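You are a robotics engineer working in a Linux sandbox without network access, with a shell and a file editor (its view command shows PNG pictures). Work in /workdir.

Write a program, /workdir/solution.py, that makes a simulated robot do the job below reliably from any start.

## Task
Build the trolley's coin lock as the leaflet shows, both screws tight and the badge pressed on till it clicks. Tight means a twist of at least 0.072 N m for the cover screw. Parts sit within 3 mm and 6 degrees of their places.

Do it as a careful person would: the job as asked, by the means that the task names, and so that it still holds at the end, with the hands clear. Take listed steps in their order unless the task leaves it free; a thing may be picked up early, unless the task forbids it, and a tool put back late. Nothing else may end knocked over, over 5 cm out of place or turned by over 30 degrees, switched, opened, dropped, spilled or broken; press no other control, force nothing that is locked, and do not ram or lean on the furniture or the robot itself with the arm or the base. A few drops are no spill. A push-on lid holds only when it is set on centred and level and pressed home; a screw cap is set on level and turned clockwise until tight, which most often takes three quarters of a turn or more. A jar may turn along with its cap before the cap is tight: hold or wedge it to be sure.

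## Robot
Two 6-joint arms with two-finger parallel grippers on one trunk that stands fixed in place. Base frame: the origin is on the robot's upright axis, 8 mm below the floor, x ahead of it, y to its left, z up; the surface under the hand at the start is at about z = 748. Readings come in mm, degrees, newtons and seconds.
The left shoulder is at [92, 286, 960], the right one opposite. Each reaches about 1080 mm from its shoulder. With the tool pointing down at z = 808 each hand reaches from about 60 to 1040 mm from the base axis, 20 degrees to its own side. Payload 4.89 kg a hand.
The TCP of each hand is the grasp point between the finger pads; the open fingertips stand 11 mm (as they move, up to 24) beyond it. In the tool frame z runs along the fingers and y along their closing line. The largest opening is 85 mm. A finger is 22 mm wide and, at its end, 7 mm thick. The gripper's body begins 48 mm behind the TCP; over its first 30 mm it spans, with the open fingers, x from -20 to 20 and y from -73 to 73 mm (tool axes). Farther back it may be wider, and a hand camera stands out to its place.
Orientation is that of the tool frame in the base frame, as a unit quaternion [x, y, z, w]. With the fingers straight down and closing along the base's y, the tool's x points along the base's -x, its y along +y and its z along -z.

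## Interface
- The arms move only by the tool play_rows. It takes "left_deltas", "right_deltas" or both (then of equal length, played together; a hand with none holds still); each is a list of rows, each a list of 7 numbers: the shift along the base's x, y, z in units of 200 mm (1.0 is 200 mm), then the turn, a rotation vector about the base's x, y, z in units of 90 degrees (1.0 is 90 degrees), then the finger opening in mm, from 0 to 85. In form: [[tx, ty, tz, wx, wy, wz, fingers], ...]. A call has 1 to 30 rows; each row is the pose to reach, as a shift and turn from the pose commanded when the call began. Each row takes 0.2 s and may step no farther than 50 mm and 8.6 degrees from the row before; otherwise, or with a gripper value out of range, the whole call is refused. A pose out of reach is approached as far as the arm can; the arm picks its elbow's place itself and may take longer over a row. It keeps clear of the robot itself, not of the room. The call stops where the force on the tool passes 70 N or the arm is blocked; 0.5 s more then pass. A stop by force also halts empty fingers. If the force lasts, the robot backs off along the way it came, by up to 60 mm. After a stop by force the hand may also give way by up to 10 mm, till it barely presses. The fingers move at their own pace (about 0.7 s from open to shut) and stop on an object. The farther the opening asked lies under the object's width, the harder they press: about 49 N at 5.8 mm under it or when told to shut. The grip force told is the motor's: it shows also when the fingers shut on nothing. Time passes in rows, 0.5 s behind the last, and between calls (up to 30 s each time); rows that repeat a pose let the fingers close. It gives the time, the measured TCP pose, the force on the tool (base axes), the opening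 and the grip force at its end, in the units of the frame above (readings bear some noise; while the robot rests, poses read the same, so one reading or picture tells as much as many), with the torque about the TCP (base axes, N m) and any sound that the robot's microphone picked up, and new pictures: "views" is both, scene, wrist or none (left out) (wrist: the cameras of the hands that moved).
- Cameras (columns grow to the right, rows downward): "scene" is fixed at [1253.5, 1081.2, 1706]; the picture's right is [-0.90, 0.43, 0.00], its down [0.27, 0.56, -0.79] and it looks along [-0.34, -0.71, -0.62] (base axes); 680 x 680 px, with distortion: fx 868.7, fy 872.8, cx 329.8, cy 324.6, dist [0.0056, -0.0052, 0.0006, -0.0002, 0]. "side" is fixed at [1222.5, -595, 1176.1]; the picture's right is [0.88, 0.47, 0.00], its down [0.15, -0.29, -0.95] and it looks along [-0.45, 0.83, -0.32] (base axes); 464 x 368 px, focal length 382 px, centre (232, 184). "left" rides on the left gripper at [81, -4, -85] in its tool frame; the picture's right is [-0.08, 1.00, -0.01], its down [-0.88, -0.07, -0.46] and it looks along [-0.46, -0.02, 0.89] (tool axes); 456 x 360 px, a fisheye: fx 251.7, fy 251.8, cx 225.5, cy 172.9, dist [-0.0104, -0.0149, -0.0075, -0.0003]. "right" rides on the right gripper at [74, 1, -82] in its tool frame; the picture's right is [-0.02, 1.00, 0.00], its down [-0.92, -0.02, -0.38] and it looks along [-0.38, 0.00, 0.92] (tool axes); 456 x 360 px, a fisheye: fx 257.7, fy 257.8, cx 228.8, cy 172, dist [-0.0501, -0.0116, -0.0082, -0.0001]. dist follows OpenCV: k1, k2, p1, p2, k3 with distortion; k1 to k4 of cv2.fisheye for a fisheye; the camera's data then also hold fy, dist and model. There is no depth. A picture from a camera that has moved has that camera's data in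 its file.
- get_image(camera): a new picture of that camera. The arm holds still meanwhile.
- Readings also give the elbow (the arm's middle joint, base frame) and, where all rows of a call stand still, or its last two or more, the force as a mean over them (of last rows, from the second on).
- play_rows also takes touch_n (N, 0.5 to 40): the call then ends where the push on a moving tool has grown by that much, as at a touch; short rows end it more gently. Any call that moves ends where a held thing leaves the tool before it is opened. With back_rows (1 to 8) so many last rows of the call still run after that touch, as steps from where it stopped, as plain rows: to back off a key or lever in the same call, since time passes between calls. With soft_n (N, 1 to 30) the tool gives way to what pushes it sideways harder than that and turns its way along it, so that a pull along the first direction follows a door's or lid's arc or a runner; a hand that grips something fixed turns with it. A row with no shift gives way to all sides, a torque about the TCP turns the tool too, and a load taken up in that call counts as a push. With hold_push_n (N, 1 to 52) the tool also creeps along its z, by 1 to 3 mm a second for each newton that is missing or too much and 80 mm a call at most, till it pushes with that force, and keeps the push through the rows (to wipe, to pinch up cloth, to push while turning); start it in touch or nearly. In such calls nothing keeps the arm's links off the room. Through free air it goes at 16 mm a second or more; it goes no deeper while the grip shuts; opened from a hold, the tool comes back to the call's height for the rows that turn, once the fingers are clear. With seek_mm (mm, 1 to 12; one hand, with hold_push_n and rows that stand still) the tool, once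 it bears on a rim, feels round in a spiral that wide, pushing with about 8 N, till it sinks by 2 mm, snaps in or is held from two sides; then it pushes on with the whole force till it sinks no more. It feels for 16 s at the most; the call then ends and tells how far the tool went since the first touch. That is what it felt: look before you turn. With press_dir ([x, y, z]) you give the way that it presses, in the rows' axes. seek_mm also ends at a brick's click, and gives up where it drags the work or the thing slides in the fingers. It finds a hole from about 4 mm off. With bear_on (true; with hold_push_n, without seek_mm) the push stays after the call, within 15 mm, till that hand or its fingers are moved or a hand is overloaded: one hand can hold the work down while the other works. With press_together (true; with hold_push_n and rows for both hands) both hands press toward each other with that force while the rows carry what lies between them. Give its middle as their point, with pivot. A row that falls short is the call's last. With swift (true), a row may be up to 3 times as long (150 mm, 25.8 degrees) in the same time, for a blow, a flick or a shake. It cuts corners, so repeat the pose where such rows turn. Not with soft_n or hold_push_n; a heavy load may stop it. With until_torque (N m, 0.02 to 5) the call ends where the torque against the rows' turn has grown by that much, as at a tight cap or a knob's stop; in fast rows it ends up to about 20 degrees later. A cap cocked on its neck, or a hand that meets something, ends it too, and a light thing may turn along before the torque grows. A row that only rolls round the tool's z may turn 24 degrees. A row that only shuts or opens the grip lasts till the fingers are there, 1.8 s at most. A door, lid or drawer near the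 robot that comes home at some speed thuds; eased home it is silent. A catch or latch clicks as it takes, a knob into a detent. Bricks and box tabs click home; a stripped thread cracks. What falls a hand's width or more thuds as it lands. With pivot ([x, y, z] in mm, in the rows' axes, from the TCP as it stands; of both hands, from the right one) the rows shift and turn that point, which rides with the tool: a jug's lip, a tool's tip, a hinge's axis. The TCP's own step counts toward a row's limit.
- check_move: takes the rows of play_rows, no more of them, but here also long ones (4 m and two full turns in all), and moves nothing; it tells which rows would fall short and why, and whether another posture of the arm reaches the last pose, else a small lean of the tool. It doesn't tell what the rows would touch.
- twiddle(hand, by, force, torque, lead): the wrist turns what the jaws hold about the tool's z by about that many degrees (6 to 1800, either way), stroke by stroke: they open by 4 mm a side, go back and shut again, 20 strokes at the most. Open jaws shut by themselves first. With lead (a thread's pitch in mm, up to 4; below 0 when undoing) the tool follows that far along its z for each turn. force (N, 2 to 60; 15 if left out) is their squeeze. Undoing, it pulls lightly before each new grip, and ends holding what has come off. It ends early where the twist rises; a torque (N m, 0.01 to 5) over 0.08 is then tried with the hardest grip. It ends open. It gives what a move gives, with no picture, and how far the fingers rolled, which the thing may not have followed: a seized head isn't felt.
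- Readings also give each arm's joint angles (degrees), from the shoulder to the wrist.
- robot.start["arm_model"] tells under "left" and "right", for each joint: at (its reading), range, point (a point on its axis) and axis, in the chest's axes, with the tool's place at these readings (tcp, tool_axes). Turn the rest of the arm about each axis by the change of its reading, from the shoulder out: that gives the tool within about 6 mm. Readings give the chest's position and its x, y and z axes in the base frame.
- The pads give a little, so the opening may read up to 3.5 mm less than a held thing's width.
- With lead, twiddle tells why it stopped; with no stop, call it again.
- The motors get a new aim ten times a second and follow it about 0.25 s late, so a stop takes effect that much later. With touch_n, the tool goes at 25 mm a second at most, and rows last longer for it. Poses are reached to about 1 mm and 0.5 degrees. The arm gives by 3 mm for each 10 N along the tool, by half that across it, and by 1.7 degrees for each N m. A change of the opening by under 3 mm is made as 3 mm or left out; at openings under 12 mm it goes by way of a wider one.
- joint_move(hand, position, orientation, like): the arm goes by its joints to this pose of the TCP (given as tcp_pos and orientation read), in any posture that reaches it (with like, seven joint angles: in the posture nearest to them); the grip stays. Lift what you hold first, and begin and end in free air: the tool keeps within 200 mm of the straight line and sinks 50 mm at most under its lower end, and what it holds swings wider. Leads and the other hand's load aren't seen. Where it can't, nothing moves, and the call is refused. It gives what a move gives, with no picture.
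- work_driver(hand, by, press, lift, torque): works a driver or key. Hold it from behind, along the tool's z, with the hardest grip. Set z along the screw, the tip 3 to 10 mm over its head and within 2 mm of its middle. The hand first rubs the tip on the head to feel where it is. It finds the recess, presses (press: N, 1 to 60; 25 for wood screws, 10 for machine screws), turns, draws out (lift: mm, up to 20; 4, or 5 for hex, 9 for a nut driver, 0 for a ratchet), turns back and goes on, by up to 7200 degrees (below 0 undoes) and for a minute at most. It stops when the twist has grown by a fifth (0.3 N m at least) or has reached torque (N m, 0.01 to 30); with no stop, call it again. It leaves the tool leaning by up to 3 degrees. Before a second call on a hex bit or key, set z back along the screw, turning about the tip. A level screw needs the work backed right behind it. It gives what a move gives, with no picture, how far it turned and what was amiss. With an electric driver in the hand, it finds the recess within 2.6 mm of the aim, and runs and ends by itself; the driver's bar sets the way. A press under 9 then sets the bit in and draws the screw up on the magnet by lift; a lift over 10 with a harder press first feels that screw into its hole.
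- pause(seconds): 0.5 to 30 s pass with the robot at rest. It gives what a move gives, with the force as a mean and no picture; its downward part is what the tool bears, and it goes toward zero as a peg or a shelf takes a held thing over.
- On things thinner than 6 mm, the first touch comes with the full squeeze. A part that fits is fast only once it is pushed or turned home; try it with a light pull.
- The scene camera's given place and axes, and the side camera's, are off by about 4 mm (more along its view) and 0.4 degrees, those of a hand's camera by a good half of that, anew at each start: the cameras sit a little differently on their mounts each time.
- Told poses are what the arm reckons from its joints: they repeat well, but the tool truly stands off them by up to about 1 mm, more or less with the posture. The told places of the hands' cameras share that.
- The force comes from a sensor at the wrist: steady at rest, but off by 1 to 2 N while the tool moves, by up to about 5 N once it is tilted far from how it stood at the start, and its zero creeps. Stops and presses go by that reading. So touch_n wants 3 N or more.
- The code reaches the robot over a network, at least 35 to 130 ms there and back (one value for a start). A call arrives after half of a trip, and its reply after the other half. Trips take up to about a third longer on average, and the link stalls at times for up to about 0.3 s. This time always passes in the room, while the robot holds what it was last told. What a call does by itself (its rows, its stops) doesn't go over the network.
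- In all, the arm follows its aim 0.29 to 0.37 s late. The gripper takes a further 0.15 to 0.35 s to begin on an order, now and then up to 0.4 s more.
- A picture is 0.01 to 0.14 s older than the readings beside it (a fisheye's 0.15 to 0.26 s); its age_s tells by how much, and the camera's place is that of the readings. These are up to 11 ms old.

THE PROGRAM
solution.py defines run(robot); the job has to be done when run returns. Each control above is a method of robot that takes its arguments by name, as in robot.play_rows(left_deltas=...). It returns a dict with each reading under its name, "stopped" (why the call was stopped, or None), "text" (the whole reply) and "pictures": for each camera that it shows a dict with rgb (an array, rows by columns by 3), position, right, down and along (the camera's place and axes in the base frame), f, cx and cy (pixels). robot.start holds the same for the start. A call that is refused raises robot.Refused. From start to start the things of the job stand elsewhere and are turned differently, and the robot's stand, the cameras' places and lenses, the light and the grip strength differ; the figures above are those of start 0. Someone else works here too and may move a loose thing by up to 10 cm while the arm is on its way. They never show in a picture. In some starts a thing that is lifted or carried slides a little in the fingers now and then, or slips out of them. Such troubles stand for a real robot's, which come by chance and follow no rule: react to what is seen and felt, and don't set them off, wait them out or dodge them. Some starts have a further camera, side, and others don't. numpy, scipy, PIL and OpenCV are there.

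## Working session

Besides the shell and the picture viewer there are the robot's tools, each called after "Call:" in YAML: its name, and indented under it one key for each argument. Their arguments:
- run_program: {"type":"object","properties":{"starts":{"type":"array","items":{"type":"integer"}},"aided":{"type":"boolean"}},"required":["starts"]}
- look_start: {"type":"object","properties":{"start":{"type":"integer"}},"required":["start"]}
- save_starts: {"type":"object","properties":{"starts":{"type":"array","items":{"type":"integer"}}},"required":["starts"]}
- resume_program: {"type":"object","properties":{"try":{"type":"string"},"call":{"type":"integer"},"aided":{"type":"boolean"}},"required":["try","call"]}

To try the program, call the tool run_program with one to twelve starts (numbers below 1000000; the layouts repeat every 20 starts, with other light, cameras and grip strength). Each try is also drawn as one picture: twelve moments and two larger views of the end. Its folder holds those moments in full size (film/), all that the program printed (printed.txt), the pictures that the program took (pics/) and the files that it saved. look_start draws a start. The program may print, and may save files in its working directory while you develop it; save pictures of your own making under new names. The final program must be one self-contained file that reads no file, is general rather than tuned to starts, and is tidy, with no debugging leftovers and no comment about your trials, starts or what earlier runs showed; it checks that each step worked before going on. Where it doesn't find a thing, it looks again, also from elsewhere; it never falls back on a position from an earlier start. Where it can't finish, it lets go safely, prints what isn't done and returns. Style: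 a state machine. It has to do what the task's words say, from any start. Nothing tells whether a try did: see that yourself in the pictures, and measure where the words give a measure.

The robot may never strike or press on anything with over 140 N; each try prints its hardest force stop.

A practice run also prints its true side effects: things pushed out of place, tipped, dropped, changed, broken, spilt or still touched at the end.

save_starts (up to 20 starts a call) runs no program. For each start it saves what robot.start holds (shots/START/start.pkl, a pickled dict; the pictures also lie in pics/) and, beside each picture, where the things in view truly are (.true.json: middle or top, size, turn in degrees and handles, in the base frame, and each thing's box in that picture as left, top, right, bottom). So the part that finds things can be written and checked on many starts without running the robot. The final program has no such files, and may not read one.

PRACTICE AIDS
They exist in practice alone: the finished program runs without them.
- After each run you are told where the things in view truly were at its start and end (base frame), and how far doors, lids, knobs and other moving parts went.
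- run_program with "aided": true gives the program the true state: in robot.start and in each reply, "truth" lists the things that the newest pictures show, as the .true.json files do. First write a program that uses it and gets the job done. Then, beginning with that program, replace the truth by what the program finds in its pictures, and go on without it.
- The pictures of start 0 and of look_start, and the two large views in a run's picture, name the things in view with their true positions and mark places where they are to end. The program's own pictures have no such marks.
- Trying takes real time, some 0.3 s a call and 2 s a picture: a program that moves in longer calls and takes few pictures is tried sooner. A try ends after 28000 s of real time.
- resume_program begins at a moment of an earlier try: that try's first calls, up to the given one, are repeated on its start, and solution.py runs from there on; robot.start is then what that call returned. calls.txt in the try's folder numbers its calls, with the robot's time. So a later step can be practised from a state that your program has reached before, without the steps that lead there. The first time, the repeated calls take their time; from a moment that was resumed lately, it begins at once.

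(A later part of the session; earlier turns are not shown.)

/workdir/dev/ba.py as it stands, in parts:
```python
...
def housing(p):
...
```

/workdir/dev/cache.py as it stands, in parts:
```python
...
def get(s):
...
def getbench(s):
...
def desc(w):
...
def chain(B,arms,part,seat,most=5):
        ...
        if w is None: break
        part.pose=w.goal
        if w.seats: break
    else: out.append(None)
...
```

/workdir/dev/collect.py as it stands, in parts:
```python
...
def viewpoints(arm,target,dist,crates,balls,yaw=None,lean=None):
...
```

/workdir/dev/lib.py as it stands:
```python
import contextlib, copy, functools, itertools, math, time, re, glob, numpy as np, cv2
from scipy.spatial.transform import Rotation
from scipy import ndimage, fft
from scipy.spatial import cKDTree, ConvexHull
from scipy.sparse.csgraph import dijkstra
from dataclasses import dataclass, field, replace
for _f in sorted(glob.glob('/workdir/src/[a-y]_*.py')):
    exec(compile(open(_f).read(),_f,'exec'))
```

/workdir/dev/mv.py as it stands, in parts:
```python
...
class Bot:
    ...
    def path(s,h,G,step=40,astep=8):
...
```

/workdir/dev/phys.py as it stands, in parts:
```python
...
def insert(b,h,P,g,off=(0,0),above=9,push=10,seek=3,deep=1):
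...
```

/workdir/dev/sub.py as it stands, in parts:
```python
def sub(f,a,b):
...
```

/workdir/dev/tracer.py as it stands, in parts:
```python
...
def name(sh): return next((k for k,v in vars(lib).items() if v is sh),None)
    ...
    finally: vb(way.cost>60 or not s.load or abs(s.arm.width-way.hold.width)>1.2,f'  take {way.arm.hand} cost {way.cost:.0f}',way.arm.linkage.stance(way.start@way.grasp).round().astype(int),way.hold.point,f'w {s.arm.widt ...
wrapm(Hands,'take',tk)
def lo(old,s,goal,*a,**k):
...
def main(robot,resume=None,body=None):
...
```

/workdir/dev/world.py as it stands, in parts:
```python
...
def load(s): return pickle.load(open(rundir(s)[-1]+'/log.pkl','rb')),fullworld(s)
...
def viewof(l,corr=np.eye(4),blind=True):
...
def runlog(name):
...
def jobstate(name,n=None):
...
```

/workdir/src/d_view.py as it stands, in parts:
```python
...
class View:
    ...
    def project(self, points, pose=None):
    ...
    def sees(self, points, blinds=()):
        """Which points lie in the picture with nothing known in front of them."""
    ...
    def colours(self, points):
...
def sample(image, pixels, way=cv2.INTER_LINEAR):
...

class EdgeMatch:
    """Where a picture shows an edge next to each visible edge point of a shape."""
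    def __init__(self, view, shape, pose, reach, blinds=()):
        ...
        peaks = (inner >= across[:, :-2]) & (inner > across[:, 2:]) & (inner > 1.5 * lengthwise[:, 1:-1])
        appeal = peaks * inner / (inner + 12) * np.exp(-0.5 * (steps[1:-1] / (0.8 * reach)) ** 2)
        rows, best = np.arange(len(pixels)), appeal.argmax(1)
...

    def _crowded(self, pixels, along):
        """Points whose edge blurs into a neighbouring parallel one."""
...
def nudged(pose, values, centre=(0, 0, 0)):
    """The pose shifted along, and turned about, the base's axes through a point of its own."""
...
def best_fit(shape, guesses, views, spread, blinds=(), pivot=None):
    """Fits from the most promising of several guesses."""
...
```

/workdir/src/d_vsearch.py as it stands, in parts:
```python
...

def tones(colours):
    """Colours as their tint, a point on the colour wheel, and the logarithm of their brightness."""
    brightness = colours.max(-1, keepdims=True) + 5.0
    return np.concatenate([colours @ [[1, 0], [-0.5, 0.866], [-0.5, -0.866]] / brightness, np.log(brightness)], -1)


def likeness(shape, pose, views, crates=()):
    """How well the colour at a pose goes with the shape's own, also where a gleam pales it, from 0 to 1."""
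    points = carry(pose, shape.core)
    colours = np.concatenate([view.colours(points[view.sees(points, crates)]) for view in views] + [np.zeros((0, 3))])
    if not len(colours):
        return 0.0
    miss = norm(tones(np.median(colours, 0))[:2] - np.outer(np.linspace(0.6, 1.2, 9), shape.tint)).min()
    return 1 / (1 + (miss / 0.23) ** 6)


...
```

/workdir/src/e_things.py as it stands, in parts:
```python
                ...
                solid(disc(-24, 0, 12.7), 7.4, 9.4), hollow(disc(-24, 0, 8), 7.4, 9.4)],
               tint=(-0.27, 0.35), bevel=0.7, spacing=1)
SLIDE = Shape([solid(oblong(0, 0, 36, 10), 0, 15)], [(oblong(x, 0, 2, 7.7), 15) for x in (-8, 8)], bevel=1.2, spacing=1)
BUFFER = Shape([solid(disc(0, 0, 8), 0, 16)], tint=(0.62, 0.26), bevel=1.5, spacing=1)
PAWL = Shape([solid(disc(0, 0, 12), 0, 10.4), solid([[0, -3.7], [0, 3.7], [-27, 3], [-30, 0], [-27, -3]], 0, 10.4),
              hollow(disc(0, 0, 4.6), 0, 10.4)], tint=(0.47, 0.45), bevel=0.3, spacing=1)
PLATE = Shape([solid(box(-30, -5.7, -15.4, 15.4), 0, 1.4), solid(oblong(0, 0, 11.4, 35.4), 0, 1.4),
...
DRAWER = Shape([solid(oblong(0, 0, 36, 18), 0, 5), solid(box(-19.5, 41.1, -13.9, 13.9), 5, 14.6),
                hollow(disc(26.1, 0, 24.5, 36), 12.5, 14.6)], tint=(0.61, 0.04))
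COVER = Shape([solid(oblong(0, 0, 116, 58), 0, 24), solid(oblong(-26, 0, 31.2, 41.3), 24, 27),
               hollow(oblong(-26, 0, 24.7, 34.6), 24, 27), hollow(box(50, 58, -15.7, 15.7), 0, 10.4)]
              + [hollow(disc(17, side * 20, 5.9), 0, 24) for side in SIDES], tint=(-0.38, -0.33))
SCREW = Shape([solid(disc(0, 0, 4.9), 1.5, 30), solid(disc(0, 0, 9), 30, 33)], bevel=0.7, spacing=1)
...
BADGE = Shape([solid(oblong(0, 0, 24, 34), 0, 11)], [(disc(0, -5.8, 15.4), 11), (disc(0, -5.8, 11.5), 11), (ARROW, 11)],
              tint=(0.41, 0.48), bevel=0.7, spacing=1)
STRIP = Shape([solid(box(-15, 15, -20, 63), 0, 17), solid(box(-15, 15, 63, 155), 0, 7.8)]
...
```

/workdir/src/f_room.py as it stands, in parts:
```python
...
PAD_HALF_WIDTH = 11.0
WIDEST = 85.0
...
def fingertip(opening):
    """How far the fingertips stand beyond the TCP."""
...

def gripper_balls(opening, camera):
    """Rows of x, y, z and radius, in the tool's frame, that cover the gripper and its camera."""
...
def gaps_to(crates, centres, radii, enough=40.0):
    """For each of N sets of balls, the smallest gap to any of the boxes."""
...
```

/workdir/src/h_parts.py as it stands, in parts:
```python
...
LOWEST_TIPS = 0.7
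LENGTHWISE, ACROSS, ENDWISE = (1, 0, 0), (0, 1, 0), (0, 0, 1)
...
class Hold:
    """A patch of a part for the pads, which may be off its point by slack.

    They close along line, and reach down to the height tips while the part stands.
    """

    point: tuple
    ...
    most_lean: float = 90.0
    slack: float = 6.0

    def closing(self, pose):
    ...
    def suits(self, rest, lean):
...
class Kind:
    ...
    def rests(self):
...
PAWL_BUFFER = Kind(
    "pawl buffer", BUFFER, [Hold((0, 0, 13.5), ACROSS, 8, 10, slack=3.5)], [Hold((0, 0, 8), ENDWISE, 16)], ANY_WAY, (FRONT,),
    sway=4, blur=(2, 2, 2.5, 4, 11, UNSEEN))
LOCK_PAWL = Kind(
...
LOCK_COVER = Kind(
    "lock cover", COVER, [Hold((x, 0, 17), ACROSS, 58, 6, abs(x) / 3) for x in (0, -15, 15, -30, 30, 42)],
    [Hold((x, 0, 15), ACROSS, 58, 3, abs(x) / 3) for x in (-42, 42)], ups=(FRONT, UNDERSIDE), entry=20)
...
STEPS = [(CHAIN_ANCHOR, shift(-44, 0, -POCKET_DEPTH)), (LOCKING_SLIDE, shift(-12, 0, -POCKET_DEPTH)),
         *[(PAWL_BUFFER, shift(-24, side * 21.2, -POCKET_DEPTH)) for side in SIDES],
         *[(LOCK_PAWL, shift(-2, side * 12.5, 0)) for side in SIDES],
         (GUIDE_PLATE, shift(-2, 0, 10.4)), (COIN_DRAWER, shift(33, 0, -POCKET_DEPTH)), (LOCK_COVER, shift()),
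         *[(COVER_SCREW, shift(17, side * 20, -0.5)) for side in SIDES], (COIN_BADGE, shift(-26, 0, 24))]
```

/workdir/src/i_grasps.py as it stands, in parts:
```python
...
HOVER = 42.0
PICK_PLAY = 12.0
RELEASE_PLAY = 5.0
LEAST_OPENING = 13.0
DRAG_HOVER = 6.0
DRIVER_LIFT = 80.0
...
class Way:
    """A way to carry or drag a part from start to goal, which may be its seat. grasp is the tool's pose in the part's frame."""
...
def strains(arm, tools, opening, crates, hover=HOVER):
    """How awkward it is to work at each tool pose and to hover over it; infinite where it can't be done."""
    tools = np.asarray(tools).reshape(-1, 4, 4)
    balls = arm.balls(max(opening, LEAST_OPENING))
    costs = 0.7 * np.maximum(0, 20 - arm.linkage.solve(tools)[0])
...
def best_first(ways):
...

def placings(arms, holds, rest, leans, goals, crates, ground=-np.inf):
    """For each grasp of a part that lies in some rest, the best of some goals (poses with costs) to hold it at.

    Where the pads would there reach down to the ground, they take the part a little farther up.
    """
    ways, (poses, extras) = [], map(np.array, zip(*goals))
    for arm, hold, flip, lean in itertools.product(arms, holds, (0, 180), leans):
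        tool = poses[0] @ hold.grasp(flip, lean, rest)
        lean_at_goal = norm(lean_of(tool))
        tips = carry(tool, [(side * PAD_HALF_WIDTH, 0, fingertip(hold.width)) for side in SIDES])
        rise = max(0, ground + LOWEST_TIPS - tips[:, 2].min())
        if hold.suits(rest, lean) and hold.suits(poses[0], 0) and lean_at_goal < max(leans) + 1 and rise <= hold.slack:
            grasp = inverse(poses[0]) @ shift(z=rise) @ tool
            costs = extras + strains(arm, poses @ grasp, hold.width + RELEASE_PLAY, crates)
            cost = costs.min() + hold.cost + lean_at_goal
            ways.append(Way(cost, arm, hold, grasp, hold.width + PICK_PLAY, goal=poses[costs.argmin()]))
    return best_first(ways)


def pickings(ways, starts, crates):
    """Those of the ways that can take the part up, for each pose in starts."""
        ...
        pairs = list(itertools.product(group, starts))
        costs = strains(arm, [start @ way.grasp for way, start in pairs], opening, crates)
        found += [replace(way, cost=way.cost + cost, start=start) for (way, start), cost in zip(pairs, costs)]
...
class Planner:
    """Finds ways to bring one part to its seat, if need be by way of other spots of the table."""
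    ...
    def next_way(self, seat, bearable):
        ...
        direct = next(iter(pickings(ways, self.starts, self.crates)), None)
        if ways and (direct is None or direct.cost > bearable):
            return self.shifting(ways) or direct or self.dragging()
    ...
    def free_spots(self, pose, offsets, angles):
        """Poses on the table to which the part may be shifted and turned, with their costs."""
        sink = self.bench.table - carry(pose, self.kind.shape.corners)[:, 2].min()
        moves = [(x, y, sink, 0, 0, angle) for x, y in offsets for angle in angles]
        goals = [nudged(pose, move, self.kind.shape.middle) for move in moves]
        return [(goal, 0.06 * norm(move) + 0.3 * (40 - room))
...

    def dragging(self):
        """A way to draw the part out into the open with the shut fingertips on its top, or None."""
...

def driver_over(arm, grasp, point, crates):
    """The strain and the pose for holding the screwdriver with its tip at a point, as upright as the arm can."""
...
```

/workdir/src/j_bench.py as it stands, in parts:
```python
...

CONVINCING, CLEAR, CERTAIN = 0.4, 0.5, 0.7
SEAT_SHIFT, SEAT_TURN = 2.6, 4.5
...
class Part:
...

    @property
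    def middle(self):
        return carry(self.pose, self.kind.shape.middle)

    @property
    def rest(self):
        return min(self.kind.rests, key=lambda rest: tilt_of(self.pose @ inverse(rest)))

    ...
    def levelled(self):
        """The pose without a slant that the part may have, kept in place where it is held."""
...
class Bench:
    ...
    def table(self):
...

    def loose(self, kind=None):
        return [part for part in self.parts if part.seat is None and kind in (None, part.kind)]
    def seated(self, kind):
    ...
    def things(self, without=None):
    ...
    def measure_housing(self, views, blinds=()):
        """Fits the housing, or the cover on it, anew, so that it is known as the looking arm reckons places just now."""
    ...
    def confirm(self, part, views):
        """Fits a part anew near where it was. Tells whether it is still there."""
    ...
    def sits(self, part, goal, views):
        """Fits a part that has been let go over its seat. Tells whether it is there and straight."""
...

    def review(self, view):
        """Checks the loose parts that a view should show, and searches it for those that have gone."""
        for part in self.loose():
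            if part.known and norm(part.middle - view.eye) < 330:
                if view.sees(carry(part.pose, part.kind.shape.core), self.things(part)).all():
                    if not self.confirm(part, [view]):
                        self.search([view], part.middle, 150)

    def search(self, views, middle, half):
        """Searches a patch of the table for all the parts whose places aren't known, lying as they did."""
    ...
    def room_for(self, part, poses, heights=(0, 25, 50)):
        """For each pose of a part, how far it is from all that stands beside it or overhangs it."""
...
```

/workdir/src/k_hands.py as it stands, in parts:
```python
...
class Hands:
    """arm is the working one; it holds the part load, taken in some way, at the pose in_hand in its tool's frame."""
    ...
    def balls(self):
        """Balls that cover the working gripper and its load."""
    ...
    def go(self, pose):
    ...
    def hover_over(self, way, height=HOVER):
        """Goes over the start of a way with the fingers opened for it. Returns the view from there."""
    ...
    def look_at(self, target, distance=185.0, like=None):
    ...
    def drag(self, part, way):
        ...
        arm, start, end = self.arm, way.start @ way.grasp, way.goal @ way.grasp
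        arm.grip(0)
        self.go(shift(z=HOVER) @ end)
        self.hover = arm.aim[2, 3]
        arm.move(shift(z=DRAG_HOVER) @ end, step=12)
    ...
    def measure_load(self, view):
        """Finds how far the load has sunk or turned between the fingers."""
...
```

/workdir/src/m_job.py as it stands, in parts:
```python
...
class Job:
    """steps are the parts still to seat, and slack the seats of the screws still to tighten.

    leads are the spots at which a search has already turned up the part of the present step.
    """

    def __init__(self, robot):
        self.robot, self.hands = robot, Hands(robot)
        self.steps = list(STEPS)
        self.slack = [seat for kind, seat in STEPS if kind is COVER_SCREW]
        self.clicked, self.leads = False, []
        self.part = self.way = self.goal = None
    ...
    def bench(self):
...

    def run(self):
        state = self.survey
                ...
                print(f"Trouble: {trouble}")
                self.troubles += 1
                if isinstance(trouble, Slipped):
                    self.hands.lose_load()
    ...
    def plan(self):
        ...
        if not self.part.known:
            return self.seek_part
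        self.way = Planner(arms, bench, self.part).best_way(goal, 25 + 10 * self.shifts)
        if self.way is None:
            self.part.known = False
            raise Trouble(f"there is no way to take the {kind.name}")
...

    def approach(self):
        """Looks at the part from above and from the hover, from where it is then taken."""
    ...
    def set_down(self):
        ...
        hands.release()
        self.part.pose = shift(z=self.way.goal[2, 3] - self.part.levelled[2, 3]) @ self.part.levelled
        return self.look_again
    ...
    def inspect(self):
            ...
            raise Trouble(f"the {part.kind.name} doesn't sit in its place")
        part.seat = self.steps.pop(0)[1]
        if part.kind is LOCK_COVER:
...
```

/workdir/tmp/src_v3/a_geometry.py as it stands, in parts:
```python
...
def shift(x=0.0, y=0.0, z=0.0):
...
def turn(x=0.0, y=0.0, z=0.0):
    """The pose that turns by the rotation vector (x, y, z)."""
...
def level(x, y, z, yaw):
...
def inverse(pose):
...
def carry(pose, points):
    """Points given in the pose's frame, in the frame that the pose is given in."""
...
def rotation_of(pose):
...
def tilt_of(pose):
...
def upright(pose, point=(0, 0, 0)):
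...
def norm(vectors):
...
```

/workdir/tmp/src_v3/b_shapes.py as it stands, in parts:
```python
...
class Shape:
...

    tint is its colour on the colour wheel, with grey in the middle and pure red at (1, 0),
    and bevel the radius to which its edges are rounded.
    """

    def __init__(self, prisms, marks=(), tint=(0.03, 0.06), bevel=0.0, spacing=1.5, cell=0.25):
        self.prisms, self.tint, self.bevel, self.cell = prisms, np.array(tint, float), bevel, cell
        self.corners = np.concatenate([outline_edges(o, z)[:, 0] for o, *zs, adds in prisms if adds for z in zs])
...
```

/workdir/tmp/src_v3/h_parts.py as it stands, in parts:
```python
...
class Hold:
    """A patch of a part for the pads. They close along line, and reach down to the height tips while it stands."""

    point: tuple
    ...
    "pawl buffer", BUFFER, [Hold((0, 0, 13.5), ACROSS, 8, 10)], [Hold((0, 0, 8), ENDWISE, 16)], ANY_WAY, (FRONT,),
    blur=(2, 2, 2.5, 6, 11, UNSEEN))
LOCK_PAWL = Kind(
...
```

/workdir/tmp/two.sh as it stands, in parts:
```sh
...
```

```bash
cd /workdir && cat tmp/o1 tmp/o2 | tr ';' '\n' | grep -v '^ *[0-9]* min 0.[5-9]' | tr '\n' ';'; cat > tmp/rd.py <<'E'
import sys,os; sys.path.insert(0,'/workdir/dev')
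from cache import *
def case(i):
    rng=np.random.default_rng(i); B,arms=getbench(40+i%20); k=int(rng.integers(12))
    for kind,seat in STEPS[:k]: p=B.loose(kind)[0]; p.pose,p.seat=B.housing@seat,seat
    kind,seat=STEPS[k]; p=B.loose(kind)[0]; rests=[r for r in kind.rests[kind is COVER_SCREW:] if not 30<tilt_of(r)<70]; rest=rests[rng.integers(len(rests))]; p.known=True
    while True:
        u=rng.random()**2; at=p.middle*u+B.housing[:3,3]*(1-u); xy=at[:2]+rng.normal(0,50,2)
        T=level(*xy,B.table,rng.uniform(0,360))@shift(*-carry(rest,kind.shape.middle)[:2])@rest
        if gaps_to(B.things(p),carry(T,kind.shape.points)[None],0)[0]>0.5: break
    p.pose=T; return B,arms,p,seat
if __name__=='__main__':
  ids=eval(os.environ.get('IDS','range(60)')); n=[]; T0=time.time()
  for i in list(ids)[int(sys.argv[1])::2]:
    B,arms,p,seat=case(i); t=time.time(); at=carry(inverse(B.housing),p.middle)[:2].round().astype(int); ti=tilt_of(p.pose)
    c=chain(B,arms,p,seat,8); n.append(len(c))
    if c[-1] is None or len(c)>4 or os.environ.get('V'): print(i,p.kind.name.split()[-1],at,f't{ti:.0f}',','.join(('d' if w.drags else '')+desc(w) if w else 'NONE' for w in c),f'{time.time()-t:.0f}s',flush=True)
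  print(np.bincount(n),time.time()-T0)
E
IDS="range(40)" V=1 timeout 570 sh tmp/two.sh tmp/rd.py
```

```text
 52 min 0.41 22s; 43 coin drawer:2,-180 min 0.57 23s; 51 coin drawer:0,180 min 0.61 22s; 66 coin drawer:1,180 min 0.59 22s; ;0 screw [40 11] t85 NONE 13s
2 screw [ 52 124] t85 L79/18>18,L43/54>31 5s
4 cover [-71 148] t180 L228/0>0,L222/0>0,L222/0>0,L222/0>0,L222/0>0,L222/0>0,L222/0>0,L222/0>0,NONE 119s
6 pawl [37 53] t90 NONE 0s
8 cover [-97 176] t0 L0/0>0 3s
10 screw [-36  13] t85 NONE 13s
12 drawer [ 230 -139] t90 dR-2/50>50,dR-21/50>50,R290/48>48,L219/6>6,L103/0>0,R83/30>60,R57/36>36,L0/0>0 16s
14 slide [41 -1] t90 NONE 6s
16 plate [45  5] t152 R308/0>0,R120/60>34,NONE 3s
18 screw [86 22] t85 L133/6>6,R43/60>25 5s
20 screw [95 36] t85 L59/0>0,R40/60>25 5s
22 screw [-66 -11] t85 NONE 14s
24 pawl [-38 -35] t0 NONE 13s
26 screw [68 83] t85 L67/0>0,R40/60>25 5s
28 drawer [   4 -149] t180 R52/48>42,R83/30>60,L0/0>0 1s
30 slide [119 -46] t0 R0/0>0 0s
32 screw [190 163] t85 L289/42>42,L98/6>6,L63/54>31 8s
34 anchor [ 292 -215] t0 dR6/50>50,R99/42>42,R0/0>0 9s
36 pawl [-17 -44] t0 NONE 13s
38 buffer [45 16] t0 NONE 7s
[ 0 10  4  4  0  0  0  0  1  1] 258.8790900707245
1 pawl [   0 -303] t90 NONE 0s
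3 screw [ 27 -23] t85 NONE 13s
5 cover [-13 156] t180 L74/42>48,NONE 8s
7 badge [176 166] t90 NONE 0s
9 pawl [-74   8] t90 NONE 0s
11 slide [ -44 -132] t0 L9/0>0 0s
13 screw [190 143] t85 L125/30>30,L58/54>31 4s
15 badge [ -81 -179] t90 NONE 0s
17 cover [ 20 164] t180 L296/12>12,L253/0>0,L101/24>66,L98/6>6,NONE 31s
19 drawer [  22 -201] t90 R84/0>0,R76/30>60,R0/0>0 2s
21 buffer [-30 191] t90 L75/6>6,L52/48>42,L6/3>3 3s
23 anchor [  77 -215] t90 R50/0>0,R39/60>30,R0/0>0 3s
25 plate [ 51 -50] t0 dL-39/0>0,L1/0>0 8s
27 anchor [ 73 -76] t90 R49/0>0,R35/60>30,R3/3>3 5s
29 badge [15 -3] t0 NONE 17s
31 plate [ 24 -54] t152 dL-24/10>10,L210/0>0,R117/60>34,NONE 8s
33 screw [65 53] t85 L114/0>0,R40/60>25 5s
35 slide [ 77 -15] t0 R58/6>6,R0/0>0 4s
37 slide [ -82 -157] t90 R204/0>0,R196/0>0,R196/0>0,R196/0>0,R196/0>0,R196/0>0,R196/0>0,R196/0>0,NONE 23s
39 badge [  67 -111] t90 NONE 0s
[0 8 5 4 1 1 0 0 0 1] 134.8175823688507
```

```bash
cd /workdir && cat > tmp/e.py <<'E'
import sys,re; sys.path.insert(0,'/workdir/dev')
from sub import sub
f='src/i_grasps.py'; s=open('/workdir/'+f).read()
a=s.index('def placings'); b=s.index('def pickings')
s=s[:a]+'''def placings(arms, holds, rest, leans, goals, crates, ground=-np.inf):
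    """For each grasp of a part that lies in some rest, the best of some goals (poses with costs) to hold it at.

    Where the pads would there reach below the ground, they take the part farther up, and let it go from a little higher.
    """
    ways, (poses, extras) = [], map(np.array, zip(*goals))
    for arm, hold, flip, lean in itertools.product(arms, holds, (0, 180), leans):
        tool = poses[0] @ hold.grasp(flip, lean, rest)
        most_lean = max(abs(lean), norm(lean_of(tool)))
        if hold.suits(rest, lean) and hold.suits(poses[0], 0) and most_lean < max(leans) + 1:
            rise = max(0, ground + LOWEST_TIPS - lowest_tip(tool, hold.width + RELEASE_PLAY)[2])
            drop = max(0, rise - HOLD_SLACK)
            grasp, raised = inverse(poses[0]) @ shift(z=rise - drop) @ tool, shift(z=drop) @ poses
            costs = extras + strains(arm, raised @ grasp, hold.width + RELEASE_PLAY, crates)
            cost = costs.min() + hold.cost + most_lean + rise + 3 * drop
            ways.append(Way(cost, arm, hold, grasp, hold.width + PICK_PLAY, goal=raised[costs.argmin()]))
    return best_first(ways)


'''+s[b:]
a=s.index('    def dragging'); b=s.index('def driver_over')
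s=s[:a]+'''    def touches(self, arm, opening):
        """The ways to set a fingertip on the part's top: shut fingers lean over their narrow side, open ones over one finger."""
        points = carry(self.pose, self.kind.shape.points)
        tops = points[points[:, 2] > points[:, 2].max() - 2.5]
        middle = np.r_[tops[:, :2].mean(0), tops[:, 2].max()]
        ways = []
        for point in [middle, *(middle + tops[[*tops[:, :2].argmin(0), *tops[:, :2].argmax(0)]]) / 2]:
            hold = Hold(carry(inverse(self.pose), point), ACROSS, opening)
            for yaw, lean in itertools.product(range(0, 360, 20), range(-60, 61, 10)):
                tool = turn(z=yaw) @ (turn(x=lean) if opening else turn(y=lean)) @ DOWN
                grasp = inverse(self.pose) @ shift(*point - lowest_tip(tool, opening)) @ tool
                if abs(lean) > opening / 5 or not opening:
                    ways.append(Way(abs(lean) + 2 * norm(point - middle), arm, hold, grasp, opening, drags=True))
        return pickings(ways, [self.pose], self.crates, DRAG_HOVER)

    def dragging(self):
        """A way to draw the part out into the open, or None."""
        pulls, found = [], []
        for pull in around(30, 55, 85)[1:]:
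            path = np.array([shift(*pull * part) @ self.pose for part in np.linspace(0, 1, 6)])
            gaps, far = self.bench.room_for(self.part, path, [0]), norm((path[-1] - self.bench.housing)[:2, 3])
            if gaps.min() > min(gaps[0], 1) - 1:
                pulls.append((path, 0.2 * norm(pull) + max(far - 150, 0) - 2 * self.bench.room_for(self.part, path[-1:])[0]))
        for arm, opening in itertools.product(self.arms, (0, WIDEST)):
            touches = self.touches(arm, opening)[:80]
            for path, cost in pulls:
                ways = pickings(touches, path[-1:], self.crates)
                for pose in path[1:-1]:
                    ways = pickings(ways, [pose], self.crates, DRAG_HOVER)
                found += [replace(way, cost=way.cost + cost, start=self.pose, goal=path[-1]) for way in ways[:1]]
        return min(found, key=lambda way: way.cost, default=None)


'''+s[b:]
open('/workdir/'+f,'w').write(s)
sub(f,'def pickings(ways, starts, crates):','def pickings(ways, starts, crates, hover=HOVER):')
sub(f,'for way, start in pairs], opening, crates)','for way, start in pairs], opening, crates, hover)')
sub(f,'DRAG_HOVER = 6.0','HOLD_SLACK = 2.5\nDRAG_HOVER = 5.0')
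sub(f,'balls = arm.balls(max(opening, LEAST_OPENING))','balls = arm.balls(opening and max(opening, LEAST_OPENING))')
sub('src/f_room.py','''def gripper_balls(''','''def lowest_tip(tool, opening):
    """The middle of the fingertips' lowest edge."""
    corners = carry(tool, np.insert(oblong(0, 0, 2 * PAD_HALF_WIDTH, opening + 15), 2, fingertip(opening), 1))
    return corners[corners[:, 2] < corners[:, 2].min() + 0.01].mean(0)


def gripper_balls(''')
f='src/h_parts.py'
sub(f,'''    """A patch of a part for the pads, which may be off its point by slack.

    They close along line, and reach down to the height tips while the part stands.
    """
''','''    """A patch of a part for the pads. They close along line, and reach down to the height tips while it stands."""
''')
sub(f,'    slack: float = 6.0\n',''); sub(f,', slack=3.5','')
f='src/j_bench.py'
sub(f,'''    def loose(self''','''    def on_table(self, part, pose):
        """A part's pose, raised or lowered so that it touches the table."""
        return shift(z=self.table - carry(pose, part.kind.shape.corners)[:, 2].min()) @ pose

    def loose(self''')
sub('src/i_grasps.py','''        sink = self.bench.table - carry(pose, self.kind.shape.corners)[:, 2].min()
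        moves = [(x, y, sink, 0, 0, angle) for x, y in offsets for angle in angles]
        goals = [nudged(pose, move,''','''        moves = [(x, y, 0, 0, 0, angle) for x, y in offsets for angle in angles]
        goals = [nudged(self.bench.on_table(self.part, pose), move,''')
sub('src/m_job.py','shift(z=self.way.goal[2, 3] - self.part.levelled[2, 3]) @ self.part.levelled','self.bench.on_table(self.part, self.part.levelled)')
sub('dev/cache.py','''        part.pose=w.goal
''','''        part.pose=w.goal if w.seats else B.on_table(part,upright(w.goal) if 30<tilt_of(w.goal)<70 else w.goal)
''')
E
python tmp/e.py; IDS="[0,1,4,3,6,5,10,7,12,9,14,15,16,17,22,29,24,31,36,37,38,39]" V=1 timeout 570 sh tmp/two.sh tmp/rd.py
```

```text
0 screw [40 11] t85 dL100/60>60,dL-2/20>20,L80/0>0,L67/42>43 15s
4 cover [-71 148] t180 L73/0>0,L52/42>48,L70/42>48,L0/0>0 25s
6 pawl [37 53] t90 dL-28/0>0,L122/0>0,R92/48>42,L28/18>18,R0/0>0 13s
10 screw [-36  13] t85 NONE 16s
12 drawer [ 230 -139] t90 dR96/50>50,dL-5/40>40,L131/24>24,R85/42>48,R83/42>42,R28/15>15 18s
14 slide [41 -1] t90 dR85/60>60,dL-39/10>10,L104/36>54,R0/0>0 16s
16 plate [45  5] t152 R320/0>0,R217/0>0,R217/0>0,R135/48>46,R0/0>0 12s
22 screw [-66 -11] t85 dL22/60>60,L100/30>55 8s
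24 pawl [-38 -35] t0 dL50/30>30,L25/0>0,L0/0>0 8s
36 pawl [-17 -44] t0 NONE 16s
38 buffer [45 16] t0 dL50/50>50,dL-39/20>20,L0/0>0 9s
[0 2 1 2 3 2 1] 155.22547054290771
1 pawl [   0 -303] t90 R103/0>0,R92/54>36,R15/0>0,L4/3>3 7s
3 screw [ 27 -23] t85 NONE 15s
5 cover [-13 156] t180 L74/42>48,L94/0>0,NONE 10s
7 badge [176 166] t90 L293/42>42,L172/36>36,L94/42>48,L0/0>0 9s
9 pawl [-74   8] t90 L123/6>6,R85/54>36,R0/0>0 4s
15 badge [ -81 -179] t90 R147/24>24,R83/42>48,R0/0>0 6s
17 cover [ 20 164] t180 L296/12>12,L84/0>0,L63/48>42,NONE 31s
29 badge [15 -3] t0 NONE 20s
31 plate [ 24 -54] t152 dL-50/10>10,L223/0>0,R132/48>46,L0/0>0 13s
37 slide [ -82 -157] t90 R85/54>36,R0/0>0 1s
39 badge [  67 -111] t90 R99/0>0,R83/42>48,R0/0>0 7s
[0 2 1 4 4] 121.8425841331482
```

```bash
cd /workdir
cat > tmp/rc.py <<'E'
import sys; sys.path.insert(0,'/workdir/dev')
from world import *
import lib
_f=lib.fit; SUP=[]
def f2(*a,**k): r=_f(*a,**k); SUP.append(r[1]); return r
lib.fit=f2; R={}
for d in sorted(glob.glob('/workdir/runs/035_*'))[int(sys.argv[1])::2]:
    name=d.split('/')[-1]; L=pickle.load(open(d+'/log.pkl','rb'))
    for i,l in enumerate(L):
        if (l['tag'] or '').startswith('inspect') and L[i-1]['tag']==l['tag']:
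            j=jobstate(name,l['call']); B=j.bench; B.furniture=B.furniture[:3]+B.furniture[4:6]
            if B.seated(LOCK_COVER): break
            C={a.hand:a.correction for a in j.hands.arms}; V=[viewof(m,C[m['cam']]) for m in L[i-1:i+1]]
            for p in B.parts:
                if p.seat is not None:
                    vis=max(v.sees(carry(p.pose,p.kind.shape.core),B.things(p)).mean() for v in V); P=p.pose; SUP.clear()
                    if vis>.6:
                        ok=B.sits(p,P,V); R.setdefault(p.kind.name,[]).append(SUP[0])
                        if not ok: print(name,i,l['tag'],':',p.kind.name,f'vis {vis:.2f} {SUP[0]:.2f} {SUP[-1]:.2f}')
                    p.pose,p.known=P,True
print({k:(len(v),np.percentile(v,[0,5,50]).round(2).tolist()) for k,v in R.items()})
E
sh tmp/two.sh tmp/rc.py
```

```text
035_start104 71 inspect pawl : pawl buffer vis 1.00 0.66 0.82
035_start110 39 inspect pawl buffer : pawl buffer vis 1.00 0.68 0.85
{'chain anchor': (43, [0.59, 0.63, 0.7]), 'locking slide': (27, [0.79, 0.8, 0.85]), 'pawl buffer': (55, [0.66, 0.68, 0.76]), 'pawl': (15, [0.66, 0.75, 0.84]), 'guide plate': (10, [0.73, 0.74, 0.81]), 'coin drawer': (5, [0.83, 0.84, 0.87])}
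035_start107 45 inspect pawl : pawl buffer vis 1.00 0.69 0.87
{'chain anchor': (36, [0.55, 0.65, 0.7]), 'locking slide': (22, [0.81, 0.82, 0.84]), 'pawl buffer': (45, [0.62, 0.68, 0.78]), 'pawl': (12, [0.74, 0.74, 0.83]), 'guide plate': (8, [0.74, 0.75, 0.83]), 'coin drawer': (4, [0.83, 0.83, 0.85])}
```

```bash
cd /workdir && cat > tmp/e.py <<'E'
import sys,re; sys.path.insert(0,'/workdir/dev')
from sub import sub
f='src/d_view.py'
sub(f,'''        appeal = peaks * inner''','''        if shape.vivid:
            peaks = peaks * self._backed(shape, pose, line[:, 1:-1])
        appeal = peaks * inner''')
sub(f,'''    def _crowded(self''','''    def _backed(self, shape, pose, line):
        """How far the shape's own colour shows on the inner side of each place at which an edge is sought."""
        outer, inner = (self.view.project(carry(pose, self.points + side * shape.outward[self.index])) for side in (1, -1))
        inward = np.sign(((inner - outer) * self.normals).sum(1, keepdims=True)) * self.normals
        return np.maximum(shape.printed[self.index, None], resemblance(shape, sample(self.view.rgb, line + 2 * inward[:, None])))

    def _crowded(self''')
tones='''def tones(colours):
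    """Colours as their tint, a point on the colour wheel, and the logarithm of their brightness."""
    brightness = colours.max(-1, keepdims=True) + 5.0
    return np.concatenate([colours @ [[1, 0], [-0.5, 0.866], [-0.5, -0.866]] / brightness, np.log(brightness)], -1)


'''
sub('src/d_vsearch.py',tones,'')
sub(f,'class EdgeMatch:',tones+'''def resemblance(shape, colours):
    """How well colours go with a shape's own, also where a gleam or a blur pales it, from 0 to 1."""
    tints = tones(colours)[..., :2]
    depth = np.clip(tints @ shape.tint / (shape.tint @ shape.tint), 0.65, 1.2)
    return 1 / (1 + (norm(tints - depth[..., None] * shape.tint) / 0.23) ** 6)


class EdgeMatch:''')
sub('src/d_vsearch.py','''    """How well the colour at a pose goes with the shape's own, also where a gleam pales it, from 0 to 1."""''','''    """How well the colour at a pose goes with the shape's own, from 0 to 1."""''')
sub('src/d_vsearch.py','''    if not len(colours):
        return 0.0
    miss = norm(tones(np.median(colours, 0))[:2] - np.outer(np.linspace(0.6, 1.2, 9), shape.tint)).min()
    return 1 / (1 + (miss / 0.23) ** 6)
''','''    return resemblance(shape, np.median(colours, 0)) if len(colours) else 0.0
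''')
f='src/b_shapes.py'
sub(f,'''pure red at (1, 0),
    and bevel the radius''','''pure red at (1, 0);
    a vivid shape has it all over. bevel is the radius''')
sub(f,'tint=(0.03, 0.06), bevel=0.0,','tint=(0.03, 0.06), vivid=False, bevel=0.0,')
sub(f,'self.tint, self.bevel, self.cell = prisms, np.array(tint, float), bevel, cell','self.tint, self.vivid, self.bevel, self.cell = prisms, np.array(tint, float), vivid, bevel, cell')
for t in ("(-0.27, 0.35)","(0.62, 0.26)","(0.47, 0.45)","(0.61, 0.04)","(-0.38, -0.33)","(0.41, 0.48)"): sub('src/e_things.py','tint='+t,'tint='+t+', vivid=True')
E
python tmp/e.py; cat > tmp/t.py <<'E'
import sys; sys.path.insert(0,'/workdir/dev')
from world import *
import lib
E=[]
for d in sorted(glob.glob('/workdir/runs/035_*')):
    L=pickle.load(open(d+'/log.pkl','rb')); FI=pickle.load(open(d+'/fits.pkl','rb')); seen=set()
    for f in FI[::-1]:
        i=f['view']
        if f['shape']=='BUFFER' and f['what'] in('confirm','inspect') and L[i-1]['tag']==L[i]['tag'] and i not in seen and i<45 and L[i+1]['tag']!=L[i]['tag']:
            seen.add(i); v=viewof(L[i]); c=inverse(v.told)@f['cam']; E.append((f['what'],[viewof(l,c) for l in L[i-1:i+1]],f['pose']))
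L=runlog('035_start103'); j=jobstate('035_start103'); c=j.hands.arms[0].correction
for idx in ((41,42,43),(47,48,49),(50,51)): E.append(('lying',[viewof(L[i],c) for i in idx],level(893.5,233,755.3,20)@shift(8)@PAWL_BUFFER.rests[1]))
for D,h,b,viv in [[(8,16,1.5,0),(8,16,1.5,1),(8,16,2.2,1),(8,16,3,1),(8,16,.8,1)],[(7.6,16,1.5,1),(8.4,16,1.5,1),(8,15,1.5,1),(8,17,2.2,1)]][int(sys.argv[1])]:
    S=Shape([solid(disc(0,0,D),0,h)],tint=BUFFER.tint,vivid=viv,bevel=b,spacing=1); R={}
    for w,V,T in E:
        P,su=best_fit(S,[T] if w!='lying' else [nudged(T,(0,0,0,0,0,a),S.middle) for a in (-20,0,20)],V,(1,1,.3,4,4,5)); R.setdefault(w,[]).append((su,tilt_of(P)))
    print(D,h,b,viv,{k:(np.percentile(np.array(v)[:,0],[10,50]).round(2).tolist(),np.median(np.array(v)[:,1]).round(1).item()) for k,v in R.items()})
E
sh tmp/two.sh
```

```text
8 16 1.5 0 {'inspect': ([0.69, 0.74], 4.4), 'confirm': ([0.59, 0.67], 5.4), 'lying': ([0.74, 0.78], 91.6)}
8 16 1.5 1 {'inspect': ([0.68, 0.74], 4.5), 'confirm': ([0.58, 0.67], 5.4), 'lying': ([0.73, 0.77], 91.5)}
8 16 2.2 1 {'inspect': ([0.7, 0.72], 4.1), 'confirm': ([0.57, 0.67], 5.0), 'lying': ([0.76, 0.78], 91.3)}
8 16 3 1 {'inspect': ([0.65, 0.68], 4.2), 'confirm': ([0.52, 0.61], 3.6), 'lying': ([0.74, 0.76], 93.3)}
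8 16 0.8 1 {'inspect': ([0.64, 0.74], 4.0), 'confirm': ([0.57, 0.64], 5.5), 'lying': ([0.73, 0.77], 91.9)}
7.6 16 1.5 1 {'inspect': ([0.71, 0.73], 4.4), 'confirm': ([0.58, 0.65], 5.3), 'lying': ([0.76, 0.77], 91.7)}
8.4 16 1.5 1 {'inspect': ([0.59, 0.7], 4.0), 'confirm': ([0.6, 0.65], 5.5), 'lying': ([0.7, 0.75], 91.4)}
8 15 1.5 1 {'inspect': ([0.72, 0.75], 3.8), 'confirm': ([0.62, 0.68], 4.5), 'lying': ([0.71, 0.72], 90.4)}
8 17 2.2 1 {'inspect': ([0.64, 0.69], 4.9), 'confirm': ([0.6, 0.66], 6.2), 'lying': ([0.74, 0.75], 90.9)}
```

```bash
cd /workdir && cat > tmp/ih.py <<'E'
"in-hand test: ih.py half -> measure_load on logged load views of KIND, against truth"
import sys,os; sys.path.insert(0,'/workdir/dev')
from world import *
import lib
np.set_printoptions(precision=1,suppress=True)
_b=lib.best_fit; LASTF=[]
def b2(*a,**k): r=_b(*a,**k); LASTF[:]=r; return r
lib.best_fit=b2; ims=[]; K=os.environ.get('K','BUFFER'); A=[]
for d in sorted(sum((glob.glob(f'/workdir/runs/{p}_*') for p in os.environ.get('R','029,035').split(',')),[]))[int(sys.argv[1])::2]:
    name=d.split('/')[-1]; L=pickle.load(open(d+'/log.pkl','rb')); FI=pickle.load(open(d+'/fits.pkl','rb'))
    for f in FI:
        if f['shape']==K and f['what']=='load':
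            l=L[f['view']]; j=jobstate(name,l['call']); h=j.hands
            if not h.load: continue
            v=viewof(l,h.arm.correction); h.measure_load(v); k=h.load.kind; pt=h.way.hold.point
            fr=level(*v.tool[:3,3],math.degrees(math.atan2(-v.tool[0,1],v.tool[1,1]))); G=inverse(fr)@v.tool@inverse(h.way.grasp); T,su=LASTF
            c=[t for t in l['read']['truth'] if t['name']==k.name]
            if not c: continue
            t=min(c,key=lambda t:norm(t['centre']-v.tool[:3,3])); tc=carry(inverse(fr),t['centre']); N=inverse(fr)@v.tool@h.in_hand
            e0,e1=tc-carry(G,k.shape.middle),tc-carry(N,k.shape.middle); rot=rotation_of(T@inverse(G)); A.append([su,(carry(T,pt)-carry(G,pt))[2],*rot])
            if norm(e0-e1)>.01 or t['tilt']>5 or norm(e0)>2.5: print(name,f['view'],f'{su:.2f}',(carry(T,pt)-carry(G,pt))[2].round(1),rot,'true',e0,t['tilt'],'after',e1)
print('mean',np.mean(A,0).round(2).tolist(),'sd',np.std(A,0).round(2).tolist(),len(A))
E
sh tmp/two.sh tmp/ih.py
```

```text
029_start88 34 0.64 0.4 [-2.6 -4.7  0.1] true [-0.5 -0.7  1.2] 8 after [-0.5 -0.7  1.2]
029_start88 39 0.60 0.6 [-4.8  7.2 -0.2] true [-0.5 -0.2 -0.2] 0 after [-0.5  0.3 -0.3]
035_start102 38 0.66 1.2 [ 4.1 -3.9 -0.2] true [ 1.5  0.5 -0. ] 2 after [ 1.5  0.1 -0. ]
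035_start108 29 0.42 1.4 [-15.4   1.    0. ] true [ 0.7 -1.6 -0.2] 10 after [ 0.7 -0.1 -0.4]
035_start108 57 0.68 1.1 [-6.9  0.1  0. ] true [-0.   1.1  0.5] 71 after [-0.   1.1  0.5]
035_start108 61 0.78 0.2 [-1.2  6.  -0.1] true [-0.3  0.7 -1. ] 90 after [-0.3  0.7 -1. ]
035_start108 65 0.84 -0.5 [-0.6 -6.1  0. ] true [-0.3  0.2 -1. ] 90 after [-0.3  0.2 -1. ]
035_start108 69 0.84 -0.2 [ 0.4  0.  -0. ] true [-0.3  0.8 -1.2] 90 after [-0.3  0.8 -1.2]
035_start108 73 0.83 -0.2 [ 0.3 -5.9 -0. ] true [-1.1  0.1 -0.9] 90 after [-1.1  0.1 -0.9]
035_start108 77 0.81 -0.2 [-1.4 -6.   0.1] true [-0.   1.  -1.3] 90 after [-0.   1.  -1.3]
035_start108 81 0.82 -0.0 [-1.4  6.  -0.1] true [-0.9 -0.1 -1.2] 90 after [-0.9 -0.1 -1.2]
mean [0.64, 0.08, -0.65, -1.13, -0.0] sd [0.12, 0.85, 3.63, 3.49, 0.09] 30
029_start76 29 0.68 0.8 [4.8 4.8 0.2] true [-0.5  0.1  0.5] 2 after [-0.5 -0.3  0.5]
029_start83 33 0.43 0.5 [4.6 4.4 0.2] true [ 0.2 -0.3  0.2] 1 after [ 0.2 -0.7  0.2]
mean [0.59, 0.37, 0.82, 1.42, 0.01] sd [0.09, 0.77, 2.24, 3.18, 0.11] 21
```

```bash
cd /workdir && cat > tmp/e.py <<'E'
import sys,re; sys.path.insert(0,'/workdir/dev')
from sub import sub
sub('src/h_parts.py','blur=(2, 2, 2.5, 4, 11','blur=(2, 2, 2.5, 6, 11')
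f='src/j_bench.py'
sub(f,'0.4, 0.5, 0.7','0.4, 0.5, 0.6')
sub(f,'''    def review(self, view):''','''    def shown(self, part, view):
        """The share of a part that a view shows."""
        return view.sees(carry(part.pose, part.kind.shape.core), self.things(part)).mean()

    def review(self, view):''')
sub(f,'''            if part.known and norm(part.middle - view.eye) < 330:
                if view.sees(carry(part.pose, part.kind.shape.core), self.things(part)).all():
                    if not self.confirm(part, [view]):
                        self.search([view], part.middle, 150)
''','''            if part.known and norm(part.middle - view.eye) < 330 and self.shown(part, view) > 0.9:
                if not self.confirm(part, [view]):
                    self.search([view], part.middle, 150)
''')
sub(f,'''    def loose(self''','''    def is_perched(self, part):
        """Whether a part lies on or against something, so that it can't be gripped true."""
        height = (part.pose - self.on_table(part, part.pose))[2, 3]
        return part.kind.sway < 1 and (height > 2 or tilt_of(part.pose @ inverse(part.rest)) > 5)

    def loose(self''')
sub('src/i_grasps.py','''direct.cost > bearable):''','''direct.cost > bearable or self.bench.is_perched(self.part)):''')
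f='src/m_job.py'
sub(f,'''    """steps are the parts still to seat, and slack the seats of the screws still to tighten.

    leads are the spots at which a search has already turned up the part of the present step.
''','''    """slack are the seats of the screws still to tighten.

    leads are the spots at which a search has already turned up the part of the present step,
    and jolted tells that something may have knocked against the seated parts.
''')
sub(f,'''        self.steps = list(STEPS)
''','')
sub(f,'self.clicked, self.leads = False, []','self.clicked, self.jolted, self.leads = False, False, []')
sub(f,'''    def run(self):''','''    @property
    def steps(self):
        """The steps whose seats are still empty."""
        parts = self.bench.parts if self.bench else []
        return [(kind, seat) for kind, seat in STEPS if not any(np.array_equal(part.seat, seat) for part in parts)]

    def run(self):''')
sub(f,'''                self.troubles += 1
''','''                self.troubles, self.jolted = self.troubles + 1, True
''')
sub(f,'''            return self.seek_part
        self.way''','''            return self.seek_part
        if self.jolted and self.part.middle[2] < bench.housing[2, 3] - POCKET_DEPTH and not bench.seated(LOCK_COVER):
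            return self.recheck
        self.way''')
sub(f,'''    def approach(self):''','''    def recheck(self):
        """Looks whether the parts in the open housing still sit; the step of one that doesn't is done anew."""
        hands, bench, steps = self.hands, self.bench, len(self.steps)
        views = [hands.look_at(carry(bench.housing, spot), 160) for spot in ((5, -20, 5), (-30, 20, 5))]
        bench.measure_housing(views)
        for part in bench.parts:
            if part.seat is not None and max(bench.shown(part, view) for view in views) > 0.6:
                if not bench.sits(part, part.pose, views):
                    part.seat = None
        self.jolted = False
        return self.plan if len(self.steps) == steps else self.next_step

    def approach(self):''')
sub(f,'part.seat = self.steps.pop(0)[1]','part.seat = self.steps[0][1]')
E
python tmp/e.py; cat > solution.py <<'E'
import sys; sys.path.insert(0,'/workdir/dev')
import tracer
tracer.DROP=dict(anchor=.4,slide=.4,buffer=.5,pawl=.4,plate=.7,drawer=.6,cover=.6,screw=.6,badge=.8)
def run(robot): tracer.main(robot)
E
cp solution.py tmp/sol_drop.py; sed -i "s/^wrapm(Hands,'take',tk)/&\ndef dg(old,s,part,way):\n    tr('  drag',way.arm.hand,round(way.cost),way.opening,way.arm.linkage.stance(way.start@way.grasp).round().astype(int),f1((way.goal-way.start)[:2,3])); return old(s,part,way)\nwrapm(Hands,'drag',dg)/" dev/tracer.py; sed -i 's/        arm.grip(0)\n        self.go(shift(z=HOVER) @ end)/X/' src/k_hands.py; python - <<'E'
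import sys; sys.path.insert(0,'/workdir/dev')
from sub import sub
sub('src/k_hands.py','''        arm.grip(0)
        self.go(shift(z=HOVER) @ end)
''','''        self.hover_over(replace(way, start=way.goal))
''')
E
```

```text
(no output)
```

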